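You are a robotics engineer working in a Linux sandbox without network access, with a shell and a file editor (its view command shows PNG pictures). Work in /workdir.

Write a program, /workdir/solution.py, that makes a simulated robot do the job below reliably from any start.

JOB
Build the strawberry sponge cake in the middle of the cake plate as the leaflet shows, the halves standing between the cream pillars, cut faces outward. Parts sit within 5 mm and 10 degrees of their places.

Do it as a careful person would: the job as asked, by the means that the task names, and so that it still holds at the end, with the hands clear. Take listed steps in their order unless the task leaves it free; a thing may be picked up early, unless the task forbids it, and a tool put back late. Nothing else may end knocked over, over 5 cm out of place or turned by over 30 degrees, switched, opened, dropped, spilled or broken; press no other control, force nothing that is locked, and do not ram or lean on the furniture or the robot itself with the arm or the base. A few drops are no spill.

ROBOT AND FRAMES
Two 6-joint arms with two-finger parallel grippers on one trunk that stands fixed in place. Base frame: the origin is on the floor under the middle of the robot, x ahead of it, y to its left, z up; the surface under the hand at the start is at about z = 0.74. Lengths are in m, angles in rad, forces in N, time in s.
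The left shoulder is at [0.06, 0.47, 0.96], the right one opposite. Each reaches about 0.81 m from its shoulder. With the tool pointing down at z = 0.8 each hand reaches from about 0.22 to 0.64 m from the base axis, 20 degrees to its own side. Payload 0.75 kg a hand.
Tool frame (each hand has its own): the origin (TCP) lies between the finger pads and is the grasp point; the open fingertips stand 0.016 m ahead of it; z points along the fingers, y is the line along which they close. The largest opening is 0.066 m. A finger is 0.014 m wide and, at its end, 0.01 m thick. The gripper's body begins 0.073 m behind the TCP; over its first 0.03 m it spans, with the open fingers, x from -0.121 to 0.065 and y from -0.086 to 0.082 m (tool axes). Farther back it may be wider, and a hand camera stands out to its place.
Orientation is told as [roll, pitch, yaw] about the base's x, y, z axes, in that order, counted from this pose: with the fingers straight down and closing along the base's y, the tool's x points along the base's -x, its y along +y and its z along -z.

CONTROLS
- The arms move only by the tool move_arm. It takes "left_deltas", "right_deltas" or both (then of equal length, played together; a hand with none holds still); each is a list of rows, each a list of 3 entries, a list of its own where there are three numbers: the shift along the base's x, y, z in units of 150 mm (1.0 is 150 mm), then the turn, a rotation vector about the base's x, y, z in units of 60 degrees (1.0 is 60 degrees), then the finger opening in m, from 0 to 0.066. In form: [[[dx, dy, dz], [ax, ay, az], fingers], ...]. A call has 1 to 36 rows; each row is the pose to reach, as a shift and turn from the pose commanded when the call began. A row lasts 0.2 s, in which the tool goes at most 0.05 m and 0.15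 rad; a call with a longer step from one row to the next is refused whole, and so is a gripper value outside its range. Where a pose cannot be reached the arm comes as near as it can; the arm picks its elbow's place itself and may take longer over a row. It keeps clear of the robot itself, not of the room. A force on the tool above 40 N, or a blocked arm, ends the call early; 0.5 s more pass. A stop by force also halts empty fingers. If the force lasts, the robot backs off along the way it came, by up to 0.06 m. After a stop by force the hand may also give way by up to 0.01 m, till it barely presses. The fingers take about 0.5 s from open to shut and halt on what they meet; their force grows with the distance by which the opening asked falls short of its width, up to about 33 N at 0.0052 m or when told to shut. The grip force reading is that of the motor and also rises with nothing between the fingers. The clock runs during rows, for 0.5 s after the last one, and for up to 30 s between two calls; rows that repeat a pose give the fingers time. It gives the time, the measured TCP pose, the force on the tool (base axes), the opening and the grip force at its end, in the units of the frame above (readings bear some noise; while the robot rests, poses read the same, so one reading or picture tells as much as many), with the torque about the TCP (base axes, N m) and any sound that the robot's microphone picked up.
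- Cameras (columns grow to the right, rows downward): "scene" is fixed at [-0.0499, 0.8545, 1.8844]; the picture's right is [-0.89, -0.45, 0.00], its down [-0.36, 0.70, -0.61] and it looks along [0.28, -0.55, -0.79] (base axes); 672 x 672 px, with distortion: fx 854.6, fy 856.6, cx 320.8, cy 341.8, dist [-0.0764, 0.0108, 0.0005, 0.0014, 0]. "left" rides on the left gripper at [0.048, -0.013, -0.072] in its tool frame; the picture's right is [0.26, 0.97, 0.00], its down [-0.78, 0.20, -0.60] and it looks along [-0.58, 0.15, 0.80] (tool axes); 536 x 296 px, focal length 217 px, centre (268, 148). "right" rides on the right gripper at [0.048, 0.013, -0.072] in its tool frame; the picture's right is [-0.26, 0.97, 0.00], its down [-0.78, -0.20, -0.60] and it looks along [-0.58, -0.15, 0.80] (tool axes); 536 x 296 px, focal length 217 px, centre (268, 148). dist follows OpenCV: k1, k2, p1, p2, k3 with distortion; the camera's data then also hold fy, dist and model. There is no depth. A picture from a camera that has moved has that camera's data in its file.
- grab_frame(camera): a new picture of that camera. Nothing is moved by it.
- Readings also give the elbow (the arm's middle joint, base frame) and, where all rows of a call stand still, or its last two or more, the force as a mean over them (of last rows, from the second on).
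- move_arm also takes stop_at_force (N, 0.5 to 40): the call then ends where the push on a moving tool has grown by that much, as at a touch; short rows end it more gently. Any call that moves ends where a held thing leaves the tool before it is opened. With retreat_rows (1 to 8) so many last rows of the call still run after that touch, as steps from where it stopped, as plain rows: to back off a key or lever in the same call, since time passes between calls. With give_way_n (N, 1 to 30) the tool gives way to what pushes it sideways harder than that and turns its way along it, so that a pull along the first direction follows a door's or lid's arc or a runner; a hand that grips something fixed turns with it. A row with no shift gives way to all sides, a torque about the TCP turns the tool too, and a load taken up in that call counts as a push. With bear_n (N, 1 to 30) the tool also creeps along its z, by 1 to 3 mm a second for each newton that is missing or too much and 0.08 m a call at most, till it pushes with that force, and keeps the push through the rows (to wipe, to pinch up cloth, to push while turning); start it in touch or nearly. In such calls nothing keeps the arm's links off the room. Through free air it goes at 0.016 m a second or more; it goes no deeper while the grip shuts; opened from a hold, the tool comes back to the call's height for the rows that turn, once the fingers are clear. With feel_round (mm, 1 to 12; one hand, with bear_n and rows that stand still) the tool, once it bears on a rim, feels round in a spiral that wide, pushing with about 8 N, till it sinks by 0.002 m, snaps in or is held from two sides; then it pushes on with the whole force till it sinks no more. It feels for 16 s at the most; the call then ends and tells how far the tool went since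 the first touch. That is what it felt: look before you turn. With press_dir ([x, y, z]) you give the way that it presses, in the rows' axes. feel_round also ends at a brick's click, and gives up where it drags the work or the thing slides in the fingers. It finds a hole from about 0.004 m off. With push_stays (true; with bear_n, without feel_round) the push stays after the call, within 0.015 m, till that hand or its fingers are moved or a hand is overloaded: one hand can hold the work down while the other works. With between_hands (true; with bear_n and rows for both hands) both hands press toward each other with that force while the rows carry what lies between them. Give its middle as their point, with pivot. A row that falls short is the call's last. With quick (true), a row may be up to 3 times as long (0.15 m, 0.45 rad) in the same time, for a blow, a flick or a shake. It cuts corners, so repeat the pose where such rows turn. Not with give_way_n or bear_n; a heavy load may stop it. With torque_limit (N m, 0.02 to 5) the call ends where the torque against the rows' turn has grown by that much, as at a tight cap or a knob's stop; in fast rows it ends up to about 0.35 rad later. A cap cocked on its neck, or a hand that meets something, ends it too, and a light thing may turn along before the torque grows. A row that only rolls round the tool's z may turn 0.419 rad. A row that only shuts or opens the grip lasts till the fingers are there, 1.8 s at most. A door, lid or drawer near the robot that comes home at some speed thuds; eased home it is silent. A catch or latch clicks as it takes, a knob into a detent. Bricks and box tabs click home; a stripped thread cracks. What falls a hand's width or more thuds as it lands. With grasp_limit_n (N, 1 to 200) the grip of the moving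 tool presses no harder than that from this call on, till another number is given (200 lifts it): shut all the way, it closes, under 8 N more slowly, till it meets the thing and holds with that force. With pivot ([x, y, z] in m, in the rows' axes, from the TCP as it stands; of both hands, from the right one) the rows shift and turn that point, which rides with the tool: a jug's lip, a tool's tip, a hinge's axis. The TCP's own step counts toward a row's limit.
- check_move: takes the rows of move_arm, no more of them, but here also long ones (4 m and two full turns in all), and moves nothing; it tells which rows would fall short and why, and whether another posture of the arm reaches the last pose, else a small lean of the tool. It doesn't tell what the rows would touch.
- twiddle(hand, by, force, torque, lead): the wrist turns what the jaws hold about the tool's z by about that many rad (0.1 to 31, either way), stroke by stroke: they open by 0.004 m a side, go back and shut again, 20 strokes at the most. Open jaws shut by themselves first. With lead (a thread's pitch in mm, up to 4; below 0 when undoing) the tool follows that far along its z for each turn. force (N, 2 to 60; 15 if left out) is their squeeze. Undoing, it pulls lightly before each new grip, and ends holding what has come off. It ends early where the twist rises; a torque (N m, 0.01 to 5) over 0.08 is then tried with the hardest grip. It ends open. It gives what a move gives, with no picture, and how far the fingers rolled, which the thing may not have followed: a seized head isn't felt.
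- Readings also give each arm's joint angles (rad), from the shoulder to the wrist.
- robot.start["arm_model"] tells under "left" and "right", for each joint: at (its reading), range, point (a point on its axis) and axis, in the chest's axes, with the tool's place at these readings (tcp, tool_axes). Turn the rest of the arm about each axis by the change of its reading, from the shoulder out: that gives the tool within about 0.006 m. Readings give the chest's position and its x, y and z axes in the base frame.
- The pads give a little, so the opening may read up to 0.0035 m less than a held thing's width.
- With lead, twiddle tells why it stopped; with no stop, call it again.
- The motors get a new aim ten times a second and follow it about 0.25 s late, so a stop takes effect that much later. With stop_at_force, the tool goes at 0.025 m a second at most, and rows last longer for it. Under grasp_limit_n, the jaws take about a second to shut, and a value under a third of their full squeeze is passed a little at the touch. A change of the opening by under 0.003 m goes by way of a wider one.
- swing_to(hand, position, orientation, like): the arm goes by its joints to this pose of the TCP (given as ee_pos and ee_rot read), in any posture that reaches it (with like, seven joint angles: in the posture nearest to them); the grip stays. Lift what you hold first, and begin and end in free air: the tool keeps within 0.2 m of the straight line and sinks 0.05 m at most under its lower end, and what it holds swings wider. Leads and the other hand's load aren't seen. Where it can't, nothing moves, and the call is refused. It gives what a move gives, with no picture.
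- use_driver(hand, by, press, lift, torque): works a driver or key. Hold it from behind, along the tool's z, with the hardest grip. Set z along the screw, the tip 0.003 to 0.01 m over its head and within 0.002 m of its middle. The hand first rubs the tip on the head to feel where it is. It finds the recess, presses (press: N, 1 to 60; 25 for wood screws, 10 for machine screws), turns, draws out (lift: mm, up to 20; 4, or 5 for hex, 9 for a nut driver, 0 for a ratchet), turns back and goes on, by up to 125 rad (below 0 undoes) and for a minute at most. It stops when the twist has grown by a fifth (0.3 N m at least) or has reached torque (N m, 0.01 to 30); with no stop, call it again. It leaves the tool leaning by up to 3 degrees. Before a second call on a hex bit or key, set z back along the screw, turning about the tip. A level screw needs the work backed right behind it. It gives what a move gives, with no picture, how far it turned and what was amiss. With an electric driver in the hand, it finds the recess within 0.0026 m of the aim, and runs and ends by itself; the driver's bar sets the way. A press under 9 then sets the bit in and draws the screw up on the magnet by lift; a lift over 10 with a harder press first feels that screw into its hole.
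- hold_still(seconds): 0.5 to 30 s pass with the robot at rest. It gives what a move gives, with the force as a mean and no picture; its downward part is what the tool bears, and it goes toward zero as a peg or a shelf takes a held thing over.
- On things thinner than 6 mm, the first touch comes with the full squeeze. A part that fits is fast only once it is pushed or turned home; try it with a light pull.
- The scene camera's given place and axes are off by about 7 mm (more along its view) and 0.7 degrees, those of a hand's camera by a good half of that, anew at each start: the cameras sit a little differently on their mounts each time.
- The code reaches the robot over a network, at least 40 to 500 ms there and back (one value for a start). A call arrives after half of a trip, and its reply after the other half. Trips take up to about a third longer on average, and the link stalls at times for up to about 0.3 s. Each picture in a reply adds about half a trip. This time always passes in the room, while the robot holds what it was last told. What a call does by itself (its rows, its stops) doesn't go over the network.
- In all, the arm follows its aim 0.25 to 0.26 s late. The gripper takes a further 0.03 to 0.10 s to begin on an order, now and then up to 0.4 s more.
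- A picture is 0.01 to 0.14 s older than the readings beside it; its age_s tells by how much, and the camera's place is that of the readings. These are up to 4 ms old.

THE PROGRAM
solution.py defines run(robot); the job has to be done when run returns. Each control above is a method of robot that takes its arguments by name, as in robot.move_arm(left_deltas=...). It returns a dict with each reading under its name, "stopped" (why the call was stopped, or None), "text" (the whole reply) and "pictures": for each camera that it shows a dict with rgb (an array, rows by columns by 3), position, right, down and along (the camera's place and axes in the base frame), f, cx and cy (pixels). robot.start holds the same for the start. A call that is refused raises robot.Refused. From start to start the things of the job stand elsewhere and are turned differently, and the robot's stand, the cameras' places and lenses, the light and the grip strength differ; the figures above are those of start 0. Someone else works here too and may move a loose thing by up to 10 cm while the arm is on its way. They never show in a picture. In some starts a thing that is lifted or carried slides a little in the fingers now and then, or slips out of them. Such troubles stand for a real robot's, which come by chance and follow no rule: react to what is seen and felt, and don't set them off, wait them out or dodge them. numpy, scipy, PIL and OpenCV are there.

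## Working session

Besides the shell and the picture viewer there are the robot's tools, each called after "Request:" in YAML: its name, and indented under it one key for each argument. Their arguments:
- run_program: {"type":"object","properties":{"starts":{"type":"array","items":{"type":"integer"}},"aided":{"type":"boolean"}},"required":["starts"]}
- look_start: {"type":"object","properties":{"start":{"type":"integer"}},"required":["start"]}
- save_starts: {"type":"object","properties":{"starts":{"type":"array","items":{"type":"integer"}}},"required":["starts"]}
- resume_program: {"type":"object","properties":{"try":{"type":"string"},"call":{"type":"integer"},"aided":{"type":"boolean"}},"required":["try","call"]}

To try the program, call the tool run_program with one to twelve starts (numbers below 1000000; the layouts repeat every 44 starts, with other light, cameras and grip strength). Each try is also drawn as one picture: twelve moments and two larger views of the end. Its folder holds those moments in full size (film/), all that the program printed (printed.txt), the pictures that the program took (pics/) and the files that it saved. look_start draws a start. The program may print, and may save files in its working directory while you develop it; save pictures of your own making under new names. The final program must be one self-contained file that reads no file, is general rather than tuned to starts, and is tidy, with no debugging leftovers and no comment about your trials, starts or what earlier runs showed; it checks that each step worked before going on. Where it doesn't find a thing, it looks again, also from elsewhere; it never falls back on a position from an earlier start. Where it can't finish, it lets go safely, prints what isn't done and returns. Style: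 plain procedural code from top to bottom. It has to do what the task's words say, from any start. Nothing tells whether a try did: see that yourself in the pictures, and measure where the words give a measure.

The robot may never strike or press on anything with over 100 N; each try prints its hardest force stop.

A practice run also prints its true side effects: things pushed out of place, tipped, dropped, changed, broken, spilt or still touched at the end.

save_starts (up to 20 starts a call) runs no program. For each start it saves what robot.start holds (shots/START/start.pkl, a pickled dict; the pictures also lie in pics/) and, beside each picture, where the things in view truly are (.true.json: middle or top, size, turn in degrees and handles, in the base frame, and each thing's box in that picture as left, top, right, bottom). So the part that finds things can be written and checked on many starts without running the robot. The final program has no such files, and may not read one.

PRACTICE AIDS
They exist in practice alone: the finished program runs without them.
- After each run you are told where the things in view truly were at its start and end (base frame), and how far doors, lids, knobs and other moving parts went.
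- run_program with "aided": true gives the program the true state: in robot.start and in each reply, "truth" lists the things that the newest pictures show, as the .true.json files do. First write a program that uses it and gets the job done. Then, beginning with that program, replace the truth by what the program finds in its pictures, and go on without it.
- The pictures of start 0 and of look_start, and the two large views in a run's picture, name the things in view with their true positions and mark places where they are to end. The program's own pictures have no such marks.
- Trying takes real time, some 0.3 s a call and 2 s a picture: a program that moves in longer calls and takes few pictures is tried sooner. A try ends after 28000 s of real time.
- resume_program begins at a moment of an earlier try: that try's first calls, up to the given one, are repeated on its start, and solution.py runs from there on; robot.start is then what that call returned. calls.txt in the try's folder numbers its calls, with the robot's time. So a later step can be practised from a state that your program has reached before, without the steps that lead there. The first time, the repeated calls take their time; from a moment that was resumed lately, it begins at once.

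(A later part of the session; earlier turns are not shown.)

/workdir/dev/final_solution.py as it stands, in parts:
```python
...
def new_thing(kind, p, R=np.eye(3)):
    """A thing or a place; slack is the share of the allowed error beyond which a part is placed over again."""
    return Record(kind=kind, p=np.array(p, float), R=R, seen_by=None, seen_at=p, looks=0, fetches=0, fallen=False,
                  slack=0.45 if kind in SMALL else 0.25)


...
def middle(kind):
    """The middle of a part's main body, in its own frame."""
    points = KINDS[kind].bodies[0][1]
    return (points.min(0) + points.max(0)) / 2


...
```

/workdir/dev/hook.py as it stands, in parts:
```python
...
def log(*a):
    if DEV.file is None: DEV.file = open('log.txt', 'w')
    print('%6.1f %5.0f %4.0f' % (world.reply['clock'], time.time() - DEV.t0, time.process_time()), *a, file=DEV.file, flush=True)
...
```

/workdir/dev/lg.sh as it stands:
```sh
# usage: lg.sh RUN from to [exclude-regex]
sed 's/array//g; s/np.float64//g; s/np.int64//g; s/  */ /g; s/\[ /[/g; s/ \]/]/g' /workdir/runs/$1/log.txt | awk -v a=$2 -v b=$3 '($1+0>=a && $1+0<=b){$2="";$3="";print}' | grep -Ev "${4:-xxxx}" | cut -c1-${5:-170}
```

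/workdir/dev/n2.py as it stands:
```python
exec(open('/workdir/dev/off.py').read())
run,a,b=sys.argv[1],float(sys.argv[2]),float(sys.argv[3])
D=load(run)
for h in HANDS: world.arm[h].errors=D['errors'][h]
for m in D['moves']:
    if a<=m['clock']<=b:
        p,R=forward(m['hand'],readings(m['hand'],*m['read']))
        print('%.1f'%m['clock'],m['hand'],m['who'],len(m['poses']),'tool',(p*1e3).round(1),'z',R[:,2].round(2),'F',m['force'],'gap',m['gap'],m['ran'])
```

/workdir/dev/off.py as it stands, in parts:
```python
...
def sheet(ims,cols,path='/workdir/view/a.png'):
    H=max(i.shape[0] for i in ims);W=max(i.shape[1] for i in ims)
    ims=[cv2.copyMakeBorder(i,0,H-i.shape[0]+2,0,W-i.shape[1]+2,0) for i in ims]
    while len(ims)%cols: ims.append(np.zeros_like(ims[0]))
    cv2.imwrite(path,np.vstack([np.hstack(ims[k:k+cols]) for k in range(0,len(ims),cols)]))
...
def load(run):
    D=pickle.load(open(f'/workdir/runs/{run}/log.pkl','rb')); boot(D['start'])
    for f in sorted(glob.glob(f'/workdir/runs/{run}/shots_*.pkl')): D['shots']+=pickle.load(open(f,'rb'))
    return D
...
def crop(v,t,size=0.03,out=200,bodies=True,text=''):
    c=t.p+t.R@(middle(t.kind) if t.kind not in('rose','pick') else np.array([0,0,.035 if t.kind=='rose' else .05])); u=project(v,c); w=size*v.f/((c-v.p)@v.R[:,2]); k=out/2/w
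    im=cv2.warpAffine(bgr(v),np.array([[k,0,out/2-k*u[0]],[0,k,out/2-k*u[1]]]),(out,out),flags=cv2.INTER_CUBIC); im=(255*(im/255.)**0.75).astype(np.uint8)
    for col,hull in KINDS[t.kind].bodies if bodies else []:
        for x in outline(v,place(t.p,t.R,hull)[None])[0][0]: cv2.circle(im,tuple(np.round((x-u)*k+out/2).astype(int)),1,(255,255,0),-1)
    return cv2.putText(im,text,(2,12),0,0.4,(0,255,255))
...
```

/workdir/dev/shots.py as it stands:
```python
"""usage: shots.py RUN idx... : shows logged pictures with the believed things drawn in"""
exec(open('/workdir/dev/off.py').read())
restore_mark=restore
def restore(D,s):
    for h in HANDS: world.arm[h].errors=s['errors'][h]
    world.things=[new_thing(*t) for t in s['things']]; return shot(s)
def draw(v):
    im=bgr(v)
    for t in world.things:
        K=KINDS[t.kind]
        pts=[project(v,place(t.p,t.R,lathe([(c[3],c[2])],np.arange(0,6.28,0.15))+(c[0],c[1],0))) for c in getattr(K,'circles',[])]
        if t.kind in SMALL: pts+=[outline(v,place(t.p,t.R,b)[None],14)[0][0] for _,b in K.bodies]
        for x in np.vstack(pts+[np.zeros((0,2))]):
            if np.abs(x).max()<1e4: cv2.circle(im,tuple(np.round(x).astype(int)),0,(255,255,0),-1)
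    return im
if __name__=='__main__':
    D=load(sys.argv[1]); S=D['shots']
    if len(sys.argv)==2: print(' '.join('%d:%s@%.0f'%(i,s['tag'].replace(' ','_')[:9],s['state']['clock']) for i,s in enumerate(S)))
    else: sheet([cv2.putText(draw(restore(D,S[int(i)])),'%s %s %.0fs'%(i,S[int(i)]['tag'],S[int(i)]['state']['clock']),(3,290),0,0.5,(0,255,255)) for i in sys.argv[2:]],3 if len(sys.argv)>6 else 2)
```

```bash
cd /workdir; sh dev/lg.sh 025_start189 1030 1150 "counts|band|review" 200; python3 dev/n2.py 025_start189 1100 1160; cat > dev/n10.py <<'E'
exec(open('/workdir/dev/shots.py').read().split("if __name__")[0])
ims=[]; kind=sys.argv[1]
for run in sys.argv[2:]:
    D=load(run); S=D['shots']
    for i,s in enumerate(S):
        if 'held' in s and s['tag'].startswith(kind):
            p0,R0,p,R=s['held']
            for j in (i-1,i):
                v=restore(D,S[j])
                for (pp,RR,name) in ((p0,R0,'pred'),(p,R,'fit')):
                    t=new_thing(kind,pp-RR@middle(kind),RR)
                    ims.append(crop(v,t,0.055,300,text=run[-3:]+name+str(j)))
            print(run,i,[(t['centre'],t['tilt']) for t in S[i]['truth'] or [] if kind in t['name'] or 'nested' in t['name']])
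sheet(ims,4)
E
python3 dev/n10.py rose 025_start189
```

```text
1033.7   put miss [-0. -0.2 -3.2] gap 20.0 20.1 tilt 15 [-0.3 0.4 3.1] [-0.7 -0.2 0.5] [-0.9 -0.7 -0.8]
1041.1   examine left pick 0.53 [1.1 -0.2 -0.9] tilt 0
1041.1   OFFSET 0.12
1041.1   MARK rose call 597
1041.1   plan rose right 2.7 [359.7 -148.2 757.4] [457.2 47.4 843.5] None
1054.9   sight right [('pla', ([0.1, -0.]), (-0.0)), ('pil', ([-5.5, -1.5]), (120.0)), ('nes', ([0.3, -0.9]), (-0.4))]
1054.9   plan rose right 2.7 [359.7 -148.2 757.4] [457.5 46.5 843.5] None
1062.0   toppled 0.38 0.41
1062.0   examine right rose 0.38 [0.7 0.4 3.4] tilt 87
1062.0   plan rose right 2.4 [359.3 -145.5 761.2] [457.5 46.5 843.5] None
1073.3   confirm 0.37 [0.1 -0.9 0.] 0.0
1075.0   grasp right rose miss [0. -1.2 -69.7] tilt 42 h 52 [-0.9 -0.7 -0.8] [0. -1.2 -41.7]
1076.4   LOST the fingers cannot get round the rose
1076.4   plan rose right 2.5 [359.4 -146.4 761.2] [457.5 46.5 843.5] None
1083.1   toppled 0.45 0.62
1083.1   examine right rose 0.62 [-1.2 -0.3 -3.8] tilt 89
1083.1   plan rose right 3.1 [359. -148.1 759.] [457.5 46.5 843.5] None
1092.3   confirm 0.20 [-0.1 0. 0.] 0.0
1097.1   grasp right rose miss [0.4 0.8 0.4] tilt 32 h 50 [-0.2 0.4 -1.6] [0.1 0.4 0.2]
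1116.4   stem 0.36 was 0.24 2 head [-1.1 0.8 0.6] turn [-2.3 5.1 2.4] tip [-0.9 4. -1.1]
1122.9   put miss [11.6 -14.2 -11.7] gap 40.6 40.6 tilt 55 [0.3 -1.6 0.] [0.4 -0.2 0.7] [-1.1 0.3 -3.1]
1134.3   stem 0.14 was 0.07 2 head [-3.7 -0.5 -3.1] turn [-11.7 -9. 4.7] tip [4.8 -11.2 -0.6]
1134.3   LOST the rose does not go into its place
1101.1 right glide<pick_up 6 tool [ 314.1 -167.8  806.4] z [ 0.53  0.02 -0.85] F [-0.1, -0.4, -7.8] gap 0.0406 True
1108.6 right travel<carry 29 tool [460.2  40.8 966.8] z [-0.22  0.83 -0.51] F [2.5, 0.2, 3.7] gap 0.0406 True
1112.5 left travel<look_across 15 tool [424.9 125.6 994.8] z [ 0.08 -0.48 -0.87] F [-8.6, 7.5, -1.5] gap 0.0364 True
1116.4 left travel<use 15 tool [ 261.   501.  1033.1] z [ 0.01  0.01 -1.  ] F [6.8, 1.0, 2.7] gap 0.0364 True
1117.8 right glide<lower 3 tool [458.3  42.2 955. ] z [-0.25  0.78 -0.58] F [-16.4, -12.0, -0.9] gap 0.0406 True
1119.2 right glide<lower 4 tool [458.2  40.8 938.3] z [-0.25  0.78 -0.57] F [3.5, 3.2, 2.6] gap 0.0406 True
1120.4 right glide<lower 3 tool [459.7  40.3 935.1] z [-0.25  0.78 -0.57] F [1.6, 1.1, 3.1] gap 0.0406 True
1122.9 right glide<lower 9 tool [447.   54.8 908.7] z [-0.26  0.79 -0.55] F [0.6, 4.0, 7.3] gap 0.0406 True
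1125.2 right glide<put_down 8 tool [458.4  39.5 959.2] z [-0.25  0.77 -0.58] F [5.3, 4.1, -7.2] gap 0.0406 True
1126.4 right travel<carry 3 tool [458.3  40.2 966.8] z [-0.25  0.78 -0.58] F [-2.8, -1.7, -4.1] gap 0.0406 True
1130.4 left travel<look_across 15 tool [424.3 124.  989.7] z [ 0.08 -0.49 -0.87] F [-9.7, 6.9, -1.6] gap 0.0364 True
1134.3 left travel<use 15 tool [ 260.2  502.  1034.7] z [ 0.01  0.   -1.  ] F [7.6, 1.7, 2.6] gap 0.0364 True
1144.1 right travel<lay_aside 39 tool [ 408.9 -236.9  834.9] z [ 0.25 -0.78 -0.58] F [1.5, 1.2, 3.9] gap 0.0407 True
1145.9 right glide<lay_aside 6 tool [ 408.5 -236.5  795.1] z [ 0.25 -0.77 -0.58] F [-6.2, -8.0, 4.8] gap 0.0407 True
1147.1 right let_go<empty_hands 2 tool [ 408.7 -235.5  795.2] z [ 0.25 -0.77 -0.59] F [-6.0, -7.5, 5.1] gap 0.0574 True
1149.5 right glide<let_go 9 tool [ 408.2 -235.9  873. ] z [ 0.24 -0.77 -0.59] F [1.6, 2.5, -6.6] gap 0.0574 True
1150.8 right overview<search_table 2 tool [ 408.  -235.2  873.8] z [ 0.25 -0.77 -0.59] F [0.2, 0.1, -5.6] gap 0.0656 True
1157.0 right travel<overview 25 tool [ 520.7 -319.5 1017.9] z [ 0.2  -0.28 -0.94] F [3.2, 1.2, -4.5] gap 0.0656 True
1159.5 right travel<overview 8 tool [ 328.1 -362.4 1021.1] z [ 0.14 -0.09 -0.99] F [9.4, 4.2, 3.8] gap 0.0656 True
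025_start189 176 [([0.461, 0.049, 0.837], 0)]
025_start189 178 [([0.463, 0.041, 0.837], 0)]
025_start189 208 [([0.463, 0.041, 0.837], 0)]
```

View /workdir/view/a.png

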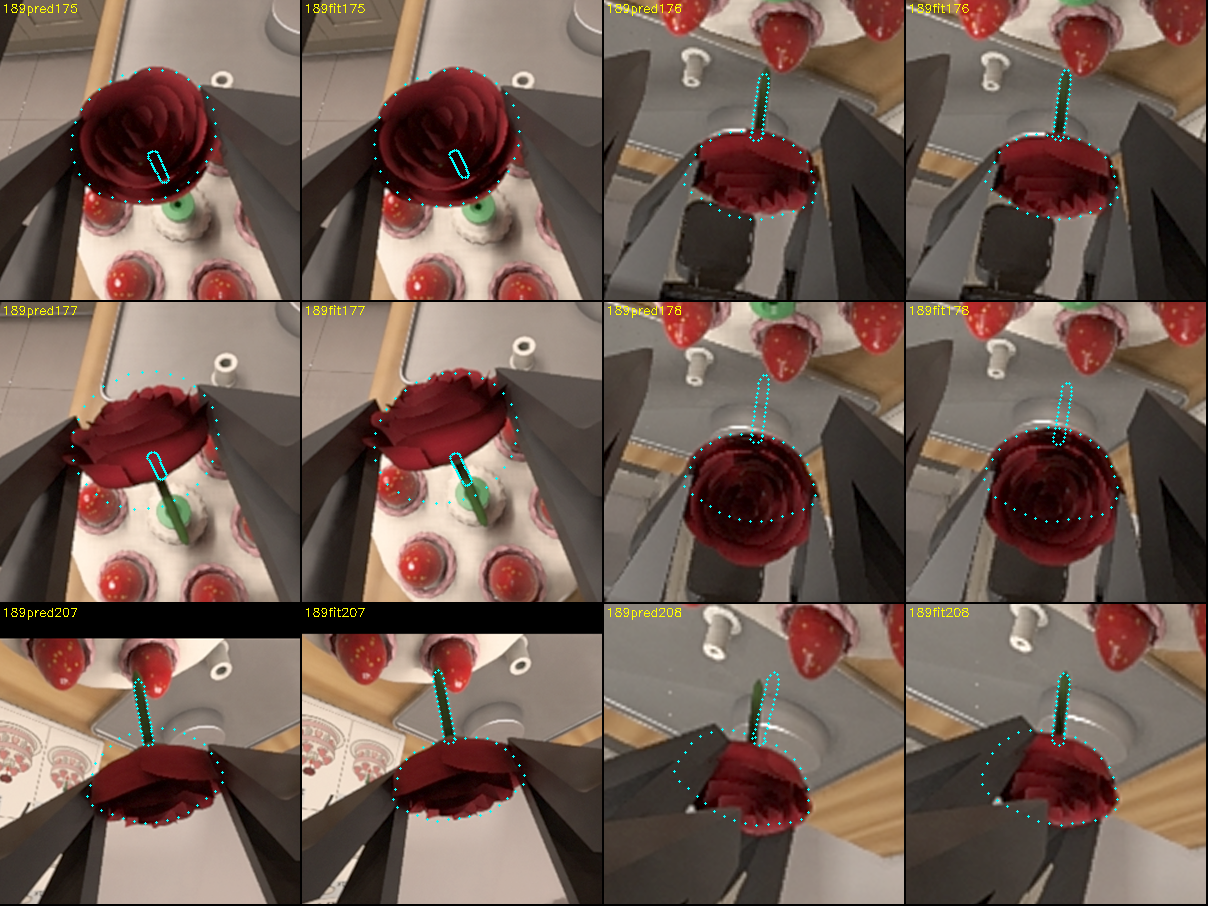

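```bash
cd /workdir; sh dev/lg.sh 025_start208 100 125 "xxx" 250;  sh dev/lg.sh 025_start208 700 1700 "review" 170 | head -130; python3 - <<'E'
import pickle,numpy as np
np.set_printoptions(precision=3,suppress=True)
D=pickle.load(open('runs/025_start208/log.pkl','rb'))
for f in D['fits'][:40]: print(f[0],f[1],'%.2f'%f[2],f[3],f[4],f[5])
E
grep -h "('pla', " runs/*/log.txt | grep sight | sed "s/array//g; s/np.float64//g; s/  */ /g; s/\[ /[/g" | awk -F"'pla', \\\\(\\\\[" '{split($2,a,/[],]/); if (a[1]^2+a[2]^2>100) print}' | cut -c1-160; ls -d runs/*/ | wc -l
```

```text
115.8   calibrate [0.5 0. 0.8] [6, 5]
115.8   survey [[0 0 30 28 14 0 0 94 0 0 24 19 0 0 0 19 26 56 33 37 44 0 3 94 100 75 68 102 33 23]
115.8   stock [0, 1, 0, 0] 0.30139447920571405 0.6893944792057141 [('pla', ([533., 40., 740.])), ('nes', ([577., -266., 774.])), ('pil', ([584., 315., 774.])), ('ros', ([330., -419., 747.]))]
115.8   MARK pillared sponge call 67
115.8   plan pillared sponge left 0.7 [584.3 315.3 774.] [533.4 39.7 750.] None
726.0   toppled 0.34 0.40
726.0   other 0.34 0.39 0.9999999999999999
726.0   examine right half 0.34 [9.5 7.5 1.8] tilt 90
726.0   plan half right 9.7 [463.1 -92.4 740.] [381.4 -11.6 740.] None
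735.4   confirm 0.09 [-0.5 0.1 0.] 2.6
735.4   LOST the half has moved
735.4   plan half left 9.6 [462.8 -91.6 740.] [479.1 387.8 744.] None
751.2   toppled 0.40 0.48
751.2   other 0.40 0.38 0.9999999999999997
751.2   examine left half 0.40 [-9.2 -7.7 -1.8] tilt 108
751.2   plan half right 22.2 [435.5 -82.6 758.1] [453.7 -90.1 758.1] None
796.9   toppled 0.30 0.32
796.9   other 0.30 0.31 0.9999999999999999
796.9   examine right half 0.30 [9.5 5.5 1.8] tilt 90
796.9   plan half right 9.8 [463.3 -92.9 740.] [381.4 -11.6 740.] None
806.8   confirm 0.04 [0.1 0. 0.] 0.4
806.8   LOST the half has moved
806.8   plan half right 9.8 [463.4 -92.7 740.] [381.4 -11.6 740.] None
813.8   toppled 0.40 0.50
813.8   other 0.40 0.35 1.0
813.8   examine right half 0.40 [4.1 -3. 0.] tilt 90
813.8   plan half right 15.7 [437.3 -85.8 740.] [397.3 -14.8 740.] None
853.2   confirm 0.32 [-0.1 0.1 0.] 0.1
858.0   grasp right half miss [0.6 1.2 1.] tilt 0 h 13 [1.1 -1.4 -2.8] [0.8 -1.3 0.2]
873.1   put miss [-1.2 -0.4 -0.2] gap 27.1 27.1 tilt 0 [-0.9 0.9 -0.5] [-0.4 0. -0.7] [0. 0. -0.3]
880.8   toppled 0.33 0.49
880.8   other 0.49 0.44 0.9999999999999998
880.8   examine right half 0.49 [1.3 3. 7.9] tilt 8
880.8   OFFSET 20.22
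880.8   plan half left 3.5 [387.9 -15.7 738.8] [535.4 109.6 780.] None
895.0   toppled 0.45 0.50
895.0   other 0.42 0.45 -0.3043001710598332
895.0   examine left half 0.42 [-8.3 -2.1 0.4] tilt 0
895.0   plan half left 1.8 [381.5 -18.4 740.] [535.4 109.6 780.] None
902.4   confirm 0.40 [0.3 -0.1 0.] 0.5
907.3   grasp left half miss [0.9 1.6 0.9] tilt 8 h 25 [-0.3 -0.8 0.4] [-0.3 -0.8 -1.9]
908.6   BAD GRIP 0.0265
908.6   LOST the half is not held as it should be
978.3   counts [34 37 16 13]
978.3   band 0.089
984.7   counts [32 11 8 15]
984.7   band 0.076
1019.4   counts [20 29 11 3]
1019.4   band 0.000
1053.2   counts [37 36 16 7]
1053.2   band 0.088
1086.2   counts [27 21 1 11]
1086.2   band 0.001
1121.9   counts [37 33 16 7]
1121.9   band 0.088
1148.1   DEAD END the pillared sponge cannot be found
1153.3   MARK pillared sponge call 590
1153.3   plan pillared sponge left 0.7 [523.2 22.3 750.] [537.8 41.9 750.] None
1162.0   counts [63 49 1 5]
1162.0   band -0.008
1168.2   counts [63 64 30 33]
1168.2   band 0.112
1168.2   sight left [('pla', ([-4.1, -2.]), (-0.0)), ('pil', ([12.1, 17.6]), (-180.0))]
1168.2   MARK half call 600
1232.8   counts [37 35 15 9]
1232.8   band 0.082
1239.1   counts [33 12 7 15]
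1239.1   band 0.076
1275.0   counts [22 24 11 4]
1275.0   band -0.002
1308.2   counts [38 34 16 6]
1308.2   band 0.085
1341.8   counts [26 25 10 3]
1341.8   band -0.001
1376.2   counts [37 35 17 7]
1376.2   band 0.082
1402.4   DEAD END the pillared sponge cannot be found
1407.2   MARK pillared sponge call 753
1407.2   plan pillared sponge left 0.7 [522.3 23.2 750.] [537.7 41.9 750.] None
1415.8   counts [67 52 3 6]
1415.8   band -0.000
1422.1   counts [64 63 32 33]
1422.1   band 0.109
1422.1   sight left [('pla', ([-4.1, -2.]), (0.0)), ('pil', ([12.9, 16.8]), (-180.0))]
1422.1   MARK half call 763
1486.6   counts [31 34 15 11]
1486.6   band 0.087
1493.0   counts [33 11 6 14]
1493.0   band 0.067
1529.2   counts [15 15 3 8]
1529.2   band -0.023
1563.7   counts [37 35 16 9]
1563.7   band 0.087
1597.4   counts [26 23 10 2]
1597.4   band 0.002
1632.0   counts [38 34 16 8]
1632.0   band 0.090
1658.1   DEAD END the pillared sponge cannot be found
1663.3   END [('nested sponge', ([577.1, -266.1, 774.]), 21), ('plate', ([537.6, 42. , 740.]), 0), ('pillared sponge', ([523.3, 23.2, 750.]), -180)]
pick stuck 0.58 [0.482 0.216 0.822] 1 True
pick stuck 0.00 [ 0.479 -0.152  0.807] 0 True
half resting 0.72 [0.46  0.363 0.76 ] 6 True
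half resting 0.66 [0.486 0.426 0.76 ] 5 True
half resting 0.65 [0.31  0.5   0.756] 4 True
half resting 0.62 [0.44  0.503 0.756] 3 True
half resting 0.60 [0.372 0.505 0.756] 2 True
berry resting 0.53 [0.466 0.366 0.76 ] 6 False
half resting 0.53 [ 0.391 -0.229  0.76 ] 1 True
berry resting 0.52 [ 0.396 -0.232  0.76 ] 6 False
berry resting 0.50 [0.315 0.504 0.756] 6 False
berry resting 0.49 [ 0.45  -0.363  0.76 ] 6 True
half resting 0.45 [ 0.45  -0.369  0.76 ] 0 False
berry resting 0.44 [0.443 0.498 0.756] 5 False
berry resting 0.44 [ 0.458 -0.291  0.76 ] 5 True
half resting 0.43 [ 0.453 -0.222  0.76 ] 0 True
half resting 0.43 [ 0.457 -0.285  0.76 ] 0 False
berry resting 0.42 [0.482 0.42  0.76 ] 4 False
berry resting 0.42 [ 0.387 -0.367  0.76 ] 4 True
half resting 0.42 [ 0.391 -0.297  0.76 ] 0 True
berry resting 0.40 [ 0.455 -0.226  0.76 ] 3 True
berry resting 0.39 [ 0.393 -0.298  0.76 ] 3 True
half resting 0.38 [ 0.391 -0.369  0.76 ] 0 False
berry resting 0.37 [0.366 0.501 0.756] 3 False
half resting 0.29 [ 0.315 -0.375  0.756] 0 True
half resting 0.28 [ 0.3   -0.385  0.756] 0 True
berry resting 0.24 [ 0.305 -0.382  0.756] 3 True
berry resting 0.20 [ 0.312 -0.371  0.756] 3 True
berry leaning 0.53 [ 0.392 -0.3    0.756] 3 True
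berry leaning 0.43 [ 0.455 -0.225  0.758] 2 True
berry leaning 0.33 [ 0.306 -0.376  0.761] 1 True
berry leaning 0.32 [ 0.314 -0.373  0.753] 1 True
rose leaning 0.32 [ 0.315 -0.377  0.763] 1 True
rose leaning 0.17 [ 0.302 -0.374  0.76 ] 0 False
rose leaning 0.13 [ 0.391 -0.293  0.767] 0 False
rose leaning 0.13 [ 0.454 -0.228  0.763] 0 False
 189.2 265 17 sight left [('pla', ([110. , 15.1]), (0.0))]
 222.3 309 18 sight left [('pla', ([103.7, 16.4]), (0.0))]
 253.5 352 19 sight left [('pla', ([94.5, 16.5]), (0.0))]
 284.7 396 19 sight left [('pla', ([92.3, 22.9]), (0.0))]
 206.6 271 22 sight left [('pla', ([95.2, 7. ]), (0.0))]
121
```

```bash
cd /workdir; wc -l src/*; cat src/10_head* src/15_kinds* src/20_room*
```

```text
  188 src/10_head.py
  117 src/15_kinds.py
   74 src/20_room.py
  121 src/30_motion.py
  223 src/40_camera.py
  156 src/50_parts.py
   87 src/55_look.py
  242 src/57_find.py
  186 src/60_plan.py
  197 src/70_carry.py
  220 src/80_job.py
   67 src/90_run.py
 1878 total
"""Builds the strawberry sponge cake of the leaflet with two arms and their hand cameras.

The arms first calibrate themselves on the plate's rings and find every part. Then each part goes to its place in
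hops: it is measured from close by, gripped, carried, put down and measured again. A part that no single hop can
place is put down on the way for a new grip or for the other hand; one that has slipped or been moved is sought anew.
"""
from contextlib import suppress
from itertools import product
from types import SimpleNamespace as Record

import cv2
import numpy as np
from scipy.ndimage import gaussian_filter1d, map_coordinates
from scipy.optimize import linear_sum_assignment
from scipy.spatial.transform import Rotation

UP = np.array([0.0, 0.0, 1.0])
SIXTH = np.pi / 3

# The robot. Joints: waist, shoulder, elbow, forearm roll, wrist pitch, wrist roll.
HANDS = ("left", "right")
SIDE = {"left": 1, "right": -1}
SHOULDER = {hand: np.array([0.06, 0.47 * SIDE[hand], 0.96]) for hand in HANDS}
UPPER_ARM, FOREARM, WRIST, KINK = np.hypot(0.3, 0.06), 0.3, 0.1997, np.arctan2(0.06, 0.3)
REACH = 0.592
JOINT_LOW = np.array([-2.6, -1.2, 0.5, -2.6, 0.25, -2.95])
JOINT_HIGH = np.array([2.6, 1.2, 2.7, 2.6, 2.12, 2.95])
FINGERS_DOWN = np.diag([-1.0, 1.0, -1.0])
WIDEST = 0.066
PINCH, HOVER = 0.008, 0.04
SETTING_DOWN = (0.012, 0.008, 0.004, -0.002)
FRICTION_LAG = np.array([2.5, 12, 6, 3.5, 3.5, 2]) * 1e-3

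# The errors of an arm, which are found from pictures: of its joints, its camera's mount and its stand.
JOINTS, MOUNT_SHIFT, MOUNT_TURN, STAND_SHIFT, STAND_TURN = slice(0, 6), slice(6, 9), slice(9, 12), slice(12, 15), slice(15, 18)
LIKELY_ERRORS = np.array([20, 10, 10, 50, 25, 40, 4, 3, 4, 5, 5, 5, 4, 4, 2, 6, 6, 0.1]) * 1e-3
NO_ERRORS = np.zeros(18)

# The work place.
TABLE, TRAY_FLOOR, TRAY_RIM, PEDESTAL, PLATE_TOP = 0.74, 0.744, 0.752, 0.774, 0.75
TRAY_HALF = np.array([0.17, 0.14])
LEAFLET_LEAN, ABOVE_ALL = 0.44, 0.875

# Where the left hand goes for an overview, the right one opposite: x, y, heading and tilt in degrees.
OVERVIEW = [(0.52, 0.32, 60, 20), (0.33, 0.36, 40, 10), (0.46, 0.08, 20, 20), (0.25, 0.0, -20, 0),
            (0.25, 0.24, -20, 0), (0.39, 0.56, -80, 0), (0.52, 0.48, -80, 0), (0.46, 0.16, -100, 10)]

# Where in the left camera's picture a thing is best shown, clear of the fingers, in focal lengths from its centre.
CLOSE_AIMS = [(-0.31, -0.44), (0.05, -0.42), (0.42, -0.37)]
WIDE_AIMS = [(-0.3, -0.33), (0.03, -0.27), (0.36, -0.25)]
CAKE_AIMS = [(0.03, -0.1)]

# The parts in the order of the leaflet, and the sponge that each hand finds on its tray.
STEPS = ("pillared sponge", "half", "nested sponge", "berry", "pick", "rose")
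SPONGES = {"right": "nested sponge", "left": "pillared sponge"}

# What the planner counts for putting a part down and gripping it anew.
HOP_COST = 3.0

world = Record()
dice = np.random.default_rng(0)


class Unfinished(Exception):
    """A step of the job cannot be done."""


class Lost(Exception):
    """A part is not where it should be, or a move has failed; the step is tried again."""


# ---------------------------------------------------------------- kinematics

def turn(axis, angle):
    """Rotation matrices about axis 0, 1 or 2."""
    angle = np.asarray(angle, float)
    i, j = (axis + 1) % 3, (axis + 2) % 3
    R = np.zeros(angle.shape + (3, 3))
    R[..., axis, axis] = 1
    R[..., i, i] = R[..., j, j] = np.cos(angle)
    R[..., j, i] = np.sin(angle)
    R[..., i, j] = -np.sin(angle)
    return R


def rotation(vector):
    vector = np.asarray(vector, float)
    return Rotation.from_rotvec(vector.reshape(-1, 3)).as_matrix().reshape(vector.shape + (3,))


def turn_between(A, B):
    """The rotation vector that takes the axes A to B."""
    return Rotation.from_matrix(B @ np.swapaxes(A, -1, -2)).as_rotvec()


def place(p, R, points):
    """Points given in the frames (p, R), in the base frame."""
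    return p[..., None, :] + points @ np.swapaxes(R, -1, -2)


def attitude(heading, tilt, roll=0.0):
    """Tool axes: the fingers lean by tilt from straight down toward the heading."""
    return turn(2, heading) @ turn(1, -np.asarray(tilt)) @ turn(0, roll) @ FINGERS_DOWN


def wrap(angle, period=2 * np.pi):
    return (angle + period / 2) % period - period / 2


def length(v):
    return np.linalg.norm(v, axis=-1)


def unit(v):
    return v / np.maximum(length(v), 1e-12)[..., None]


def outward(angle):
    angle = np.asarray(angle, float)
    return np.stack([np.cos(angle), np.sin(angle), 0 * angle], -1)


def bearing(v):
    return np.arctan2(v[..., 1], v[..., 0])


def forward(hand, q, errors=None):
    """TCP and tool axes when the joints read q."""
    errors = world.arm[hand].errors if errors is None else errors
    q = q + errors[JOINTS]
    waist = rotation(errors[STAND_TURN]) @ turn(2, q[..., 0])
    upper = waist @ turn(1, q[..., 1] + KINK)
    fore = waist @ turn(1, q[..., 1] + q[..., 2])
    R = fore @ turn(2, q[..., 3]) @ turn(1, q[..., 4]) @ turn(2, q[..., 5])
    return SHOULDER[hand] + errors[STAND_SHIFT] + UPPER_ARM * upper[..., 2] + FOREARM * fore[..., 2] + WRIST * R[..., 2], R


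def inverse(hand, p, R, errors=None, stretch=REACH + 0.004):
    """The joints' readings for a tool pose, elbow up; beyond reach the arm points there, stretched."""
    errors = world.arm[hand].errors if errors is None else errors
    stand = rotation(errors[STAND_TURN])
    wrist = (p - WRIST * R[..., 2] - SHOULDER[hand] - errors[STAND_SHIFT]) @ stand
    span = np.clip(length(wrist), 0.1, stretch)
    bend = np.arccos((span ** 2 - UPPER_ARM ** 2 - FOREARM ** 2) / (2 * UPPER_ARM * FOREARM))
    waist, elbow = bearing(wrist), bend + KINK
    shoulder = (np.arctan2(length(wrist[..., :2]), wrist[..., 2]) - KINK
                - np.arctan2(FOREARM * np.sin(bend), UPPER_ARM + FOREARM * np.cos(bend)))
    M = np.swapaxes(stand @ turn(2, waist) @ turn(1, shoulder + elbow), -1, -2) @ R
    return np.stack([waist, shoulder, elbow, np.arctan2(M[..., 1, 2], M[..., 0, 2]), np.arccos(np.clip(M[..., 2, 2], -1, 1)),
                     np.arctan2(M[..., 2, 1], -M[..., 2, 0])], -1) - errors[JOINTS]


def extension(hand, p, R):
    """How far the wrist is from the shoulder."""
    return length(p - WRIST * R[..., 2] - SHOULDER[hand] - world.arm[hand].errors[STAND_SHIFT])


def from_shoulder(p):
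    """The level distance to the nearer shoulder."""
    return np.min([length((p - SHOULDER[hand])[..., :2]) for hand in HANDS], 0)


def reachable(hand, p, R):
    q = inverse(hand, p, R)
    return (extension(hand, p, R) < REACH) & (q > JOINT_LOW).all(-1) & (q < JOINT_HIGH).all(-1)


def read_pose(hand):
    R = Rotation.from_euler("xyz", world.reply[hand + "_ee_rot"]).as_matrix() @ FINGERS_DOWN
    return np.array(world.reply[hand + "_ee_pos"]), R


def readings(hand, p, R):
    """The joints' readings behind a pose that the robot reports."""
    return inverse(hand, p, R, NO_ERRORS, UPPER_ARM + FOREARM - 1e-6)


def joints(hand):
    return readings(hand, *read_pose(hand))


def gap(hand):
    return world.reply[hand + "_gripper_width"]


def tool(hand):
    """Where the tool truly is."""
    return forward(hand, joints(hand))


# ---------------------------------------------------------------- the parts

def lathe(profile, angles=np.arange(16) * np.pi / 8):
    """Points on a body of revolution; the profile lists radius and height."""
    return np.vstack([radius * outward(angles) + height * UP for radius, height in profile])


def six(radius, *rest):
    return [(*(radius * outward(k * SIXTH))[:2], *rest) for k in range(6)]


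def holds(width, opening, heights, headings, tilts, x=0.0, cost=0.0):
    """Ways to hold a part: the tool's pose in the part's frame, the jaws' gaps, and a cost for a high grip."""
    return [Record(p=np.array([x, 0, height]) - PINCH * R[:, 2], R=R, width=width, opening=opening, cost=cost + 0.4 * rank)
            for rank, height in enumerate(heights) for heading in headings
            for R in attitude(np.radians(heading), np.radians(tilts))]


BERRY_PROFILE = [(0.0094, 0.0), (0.012, 0.002), (0.0134, 0.005), (0.014, 0.01), (0.0126, 0.016), (0.0103, 0.022),
                 (0.0071, 0.027), (0.0039, 0.0305), (0.002, 0.032)]
PILLAR = lathe([(0.0115, 0.03), (0.0115, 0.058), (0.007, 0.064)])
BAND = [(0, 0, 0.001, 0.0791, "red", "foot"), (0, 0, 0.0215, 0.0791, "red", "top")]
DISC = [("", lathe([(0.08, 0), (0.08, 0.03)]))]
STEEP = np.arange(-60, 61, 7.5)
ANY_TILT = np.r_[-150:-74:15, -67.5, STEEP, 67.5, 75:151:15]
FROM_BEHIND = np.r_[30:68:7.5, 90, 105]

# Each part has its origin at its foot and z along its axis; the cut face of a half looks along x.
# posts: x, y, top and radius of cylinders that cover it.  circles: x, y, z, radius, colour and style of its markings.
# bodies: colour and hull.  spins: how many turns about its axis leave it alike.  lies: its tilts when it lies flat.
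# sure: the score at which a match in a picture counts.  sunk: how deep its stem goes into a hole.
KINDS = {
    "pedestal": Record(posts=np.array([(0, 0, PEDESTAL - TRAY_FLOOR, 0.05)])),
    "holder": Record(posts=np.array([(0, 0, PEDESTAL - TRAY_FLOOR, 0.013)])),
    "hand": Record(
        posts=np.array([(x, y, z, 0.045) for x, y in ((-0.1, 0), (0.03, 0), (0, -0.06), (0, 0.06)) for z in (-0.07, -0.15)]
                       + [(0, 0, 0, 0.045), (0, 0, -0.26, 0.07)])),
    "plate": Record(
        posts=np.array([(0, 0, 0.01, 0.11)]),
        circles=[(0, 0, 0.01, 0.0869, "dark", "line"), (0, 0, 0.01, 0.1037, "dark", "line")]),
    "pillared sponge": Record(
        posts=np.array([(0, 0, 0.03, 0.08), (0, 0, 0.0604, 0.0255)] + six(0.064, 0.064, 0.0115)),
        circles=BAND + [(0, 0, 0.0604, 0.0072, "dark", "hole")], bodies=DISC, count=1, spins=6, sunk=0.0,
        holds=holds(0.0516, WIDEST, [0.05, 0.055], range(0, 60, 15), STEEP)),
    "nested sponge": Record(
        posts=np.array([(0, 0, 0.03, 0.08), (0, 0, 0.046, 0.02)] + six(0.056, 0.035, 0.0205)),
        circles=BAND + six(0.056, 0.0323, 0.0178, "red", "rope"), bodies=DISC, count=1, spins=6, sunk=0.0,
        holds=holds(0.0395, 0.056, [0.042], range(0, 60, 15), STEEP)),
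    "half": Record(
        posts=np.array([(-0.007, 0, 0.032, 0.008), (-0.005, 0.008, 0.022, 0.007), (-0.005, -0.008, 0.022, 0.007)]),
        bodies=[("red", lathe(BERRY_PROFILE, np.linspace(0.5, 1.5, 9) * np.pi) * (1.1, 1, 1))], count=6, spins=1,
        lies=[1.57, -1.88], sure=0.4, sunk=0.0,
        holds=holds(0.014, 0.029, [0.013, 0.017, 0.021], (90, -90), STEEP, -0.0075)
        + holds(0.026, 0.039, [0.013, 0.017], (0, 180), ANY_TILT, -0.005)
        + [hold for heading, sign in ((0, 1), (180, -1)) for side, x in ((1, -0.0105), (-1, -0.002))
           for hold in holds(0.026, 0.039, [0.013], [heading], sign * side * FROM_BEHIND, x, 1)]),
    "berry": Record(
        posts=np.array([(0, 0, 0.02, 0.014), (0, 0, 0.032, 0.009)]),
        bodies=[("red", lathe(BERRY_PROFILE))], count=6, spins=24, lies=[1.75, 1.95], sure=0.4, sunk=0.0,
        holds=holds(0.027, 0.042, [0.015, 0.019], [0], ANY_TILT)),
    "pick": Record(
        posts=np.array([(0, 0, z, 0.006) for z in (0.005, 0.02, 0.035, 0.05)] + [(0, 0, 0.082, 0.0105)]),
        bodies=[("green", lathe([(0.0105, 0.069), (0.0105, 0.082)])),
                ("green", lathe([(0.004, 0.0), (0.00525, 0.008), (0.00525, 0.069)]))], count=1, spins=24, lies=[1.49],
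        sure=0.15, sunk=0.069,
        holds=holds(0.0203, 0.036, [0.08], [0], ANY_TILT)),
    "rose": Record(
        posts=np.array([(0, 0, z, 0.003) for z in (0.002, 0.01, 0.018, 0.026)] + six(0.009, 0.038, 0.011)
                       + six(0.013, 0.055, 0.011)),
        bodies=[("red", lathe([(0.017, 0.0362), (0.0212, 0.0415), (0.0238, 0.0506), (0.011, 0.058)])),
                ("green", lathe([(0.0005, 0.001), (0.002, 0.004), (0.002, 0.03)]))], count=1, spins=24, lies=[1.12, 1.52],
        sure=0.25, sunk=0.031,
        holds=holds(0.04, 0.058, [0.046], [0], ANY_TILT)),
}
SMALL = ("half", "berry", "pick", "rose")


def new_thing(kind, p, R=np.eye(3)):
    """A thing or a place; slack is the share of the allowed error beyond which a part is placed over again."""
    return Record(kind=kind, p=np.array(p, float), R=R, seen_by=None, seen_at=p, looks=0, fetches=0, fallen=False,
                  slack=0.45 if kind in SMALL else 0.25)


def forget(thing):
    world.things = [other for other in world.things if other is not thing]


def known(kind):
    return [thing for thing in world.things if thing.kind == kind]


def sponges():
    return known("pillared sponge") + known("nested sponge")


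def hull(kind):
    return np.vstack([points for _, points in KINDS[kind].bodies])


def middle(kind):
    """The middle of a part's main body, in its own frame."""
    points = KINDS[kind].bodies[0][1]
    return (points.min(0) + points.max(0)) / 2


def upright(thing):
    return thing.R[2, 2] > 0.98


def toppled(thing):
    return thing.R[2, 2] < 0.9


def centre(thing):
    return thing.p + thing.R @ middle(thing.kind)


# ---------------------------------------------------------------- room to move

def finger(opening, sign):
    """Points on one finger, in the tool frame."""
    z = np.array([0.0165, 0.013, 0.009, 0.004, -0.002, -0.008, -0.015, -0.022, -0.03, -0.04, -0.05, -0.062, -0.073])
    knots = [-0.073, -0.048, -0.03, 0.0, 0.0185]
    half_width = np.interp(z, knots, [0.028, 0.028, 0.02, 0.01, 0.0045])
    inner = np.interp(z, knots, [0.006, 0.006, 0.004, 0.0015, 0.0])
    outer = np.interp(z, knots, [0.026, 0.026, 0.021, 0.01, 0.002])
    return np.vstack([np.stack([a * half_width, sign * (opening / 2 + y), z], -1)
                      for a in (-1, 0, 1) for y in (inner, outer)])


def block(x, y, z):
    return np.stack(np.meshgrid(np.linspace(*x), np.linspace(*y), np.linspace(*z)), -1).reshape(-1, 3)


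def housing(hand):
    """Points on the fingers' rail, the camera and the motor, in the tool frame."""
    camera_y = -0.013 * SIDE[hand]
    return np.vstack([block((-0.04, 0.025, 4), (-0.086, 0.086, 9), (-0.105, -0.07, 2)),
                      block((0.042, 0.065, 3), (camera_y - 0.012, camera_y + 0.012, 3), (-0.097, -0.073, 2)),
                      block((-0.127, -0.07, 4), (-0.03, 0.03, 4), (-0.147, -0.093, 2)),
                      block((-0.04, 0.04, 2), (-0.03, 0.03, 2), (-0.22, -0.16, 2))])


def posts_of(thing):
    """Upright cylinders that cover a thing: x, y, radius and top."""
    shape = KINDS[thing.kind].posts
    tops = place(thing.p, thing.R, shape[:, :3])
    return np.c_[tops[:, :2], shape[:, 3], tops[:, 2] + length(thing.R[:2, 2]) * shape[:, 3]]


def posts(without=None):
    return np.vstack([np.zeros((0, 4))] + [posts_of(thing) for thing in world.things if thing is not without])


def over_rim(tray, points):
    """How far the points are outside the middle line of a tray's rim."""
    local = np.abs((points - tray.p) @ tray.R)[..., :2]
    return (local - TRAY_HALF + 0.002).max(-1)


def clearance(clouds, obstacles):
    """The room left round each cloud of points; a height counts 2.5 times as much as a distance."""
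    clouds = clouds.astype(np.float32)
    x, y, z = np.moveaxis(clouds, -1, 0)
    room = np.minimum(2.5 * (z - TABLE), (world.back - x) * np.cos(LEAFLET_LEAN) + (z - TABLE) * np.sin(LEAFLET_LEAN))
    for tray in world.trays:
        outside = over_rim(tray, clouds)
        room = np.minimum(room, np.maximum(np.abs(outside) - 0.002, 2.5 * (z - TRAY_RIM)))
        room = np.minimum(room, np.maximum(outside, 2.5 * (z - TRAY_FLOOR)))
    room = room.min(-1)
    mean = clouds.mean(-2)
    extent, lowest = length(clouds[..., :2] - mean[..., None, :2]).max(-1), z.min(-1)
    for px, py, radius, top in obstacles.astype(np.float32):
        near = np.maximum(length(mean[..., :2] - (px, py)) - extent - radius, 2.5 * (lowest - top)) < room
        distance = np.maximum(np.hypot(x[near] - px, y[near] - py) - radius, 2.5 * (z[near] - top))
        room[near] = np.minimum(room[near], distance.min(-1))
    return room


def hand_room(hand, p, R):
    """The clearance of the hand, and of what it holds, at these poses."""
    points = np.vstack([finger(gap(hand), 1), finger(gap(hand), -1), housing(hand), world.arm[hand].load])
    return clearance(place(p, R, points), posts())


def grip_room(hand, p, R, grip, obstacles):
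    """The clearance of the hand at these poses, both open and shut on a part; the housing needs more than the fingers."""
    points = np.vstack([finger(span, sign) for span in (grip.width, grip.opening) for sign in (1, -1)])
    return np.minimum(clearance(place(p, R, points), obstacles), clearance(place(p, R, housing(hand)), obstacles) - 0.01)
```

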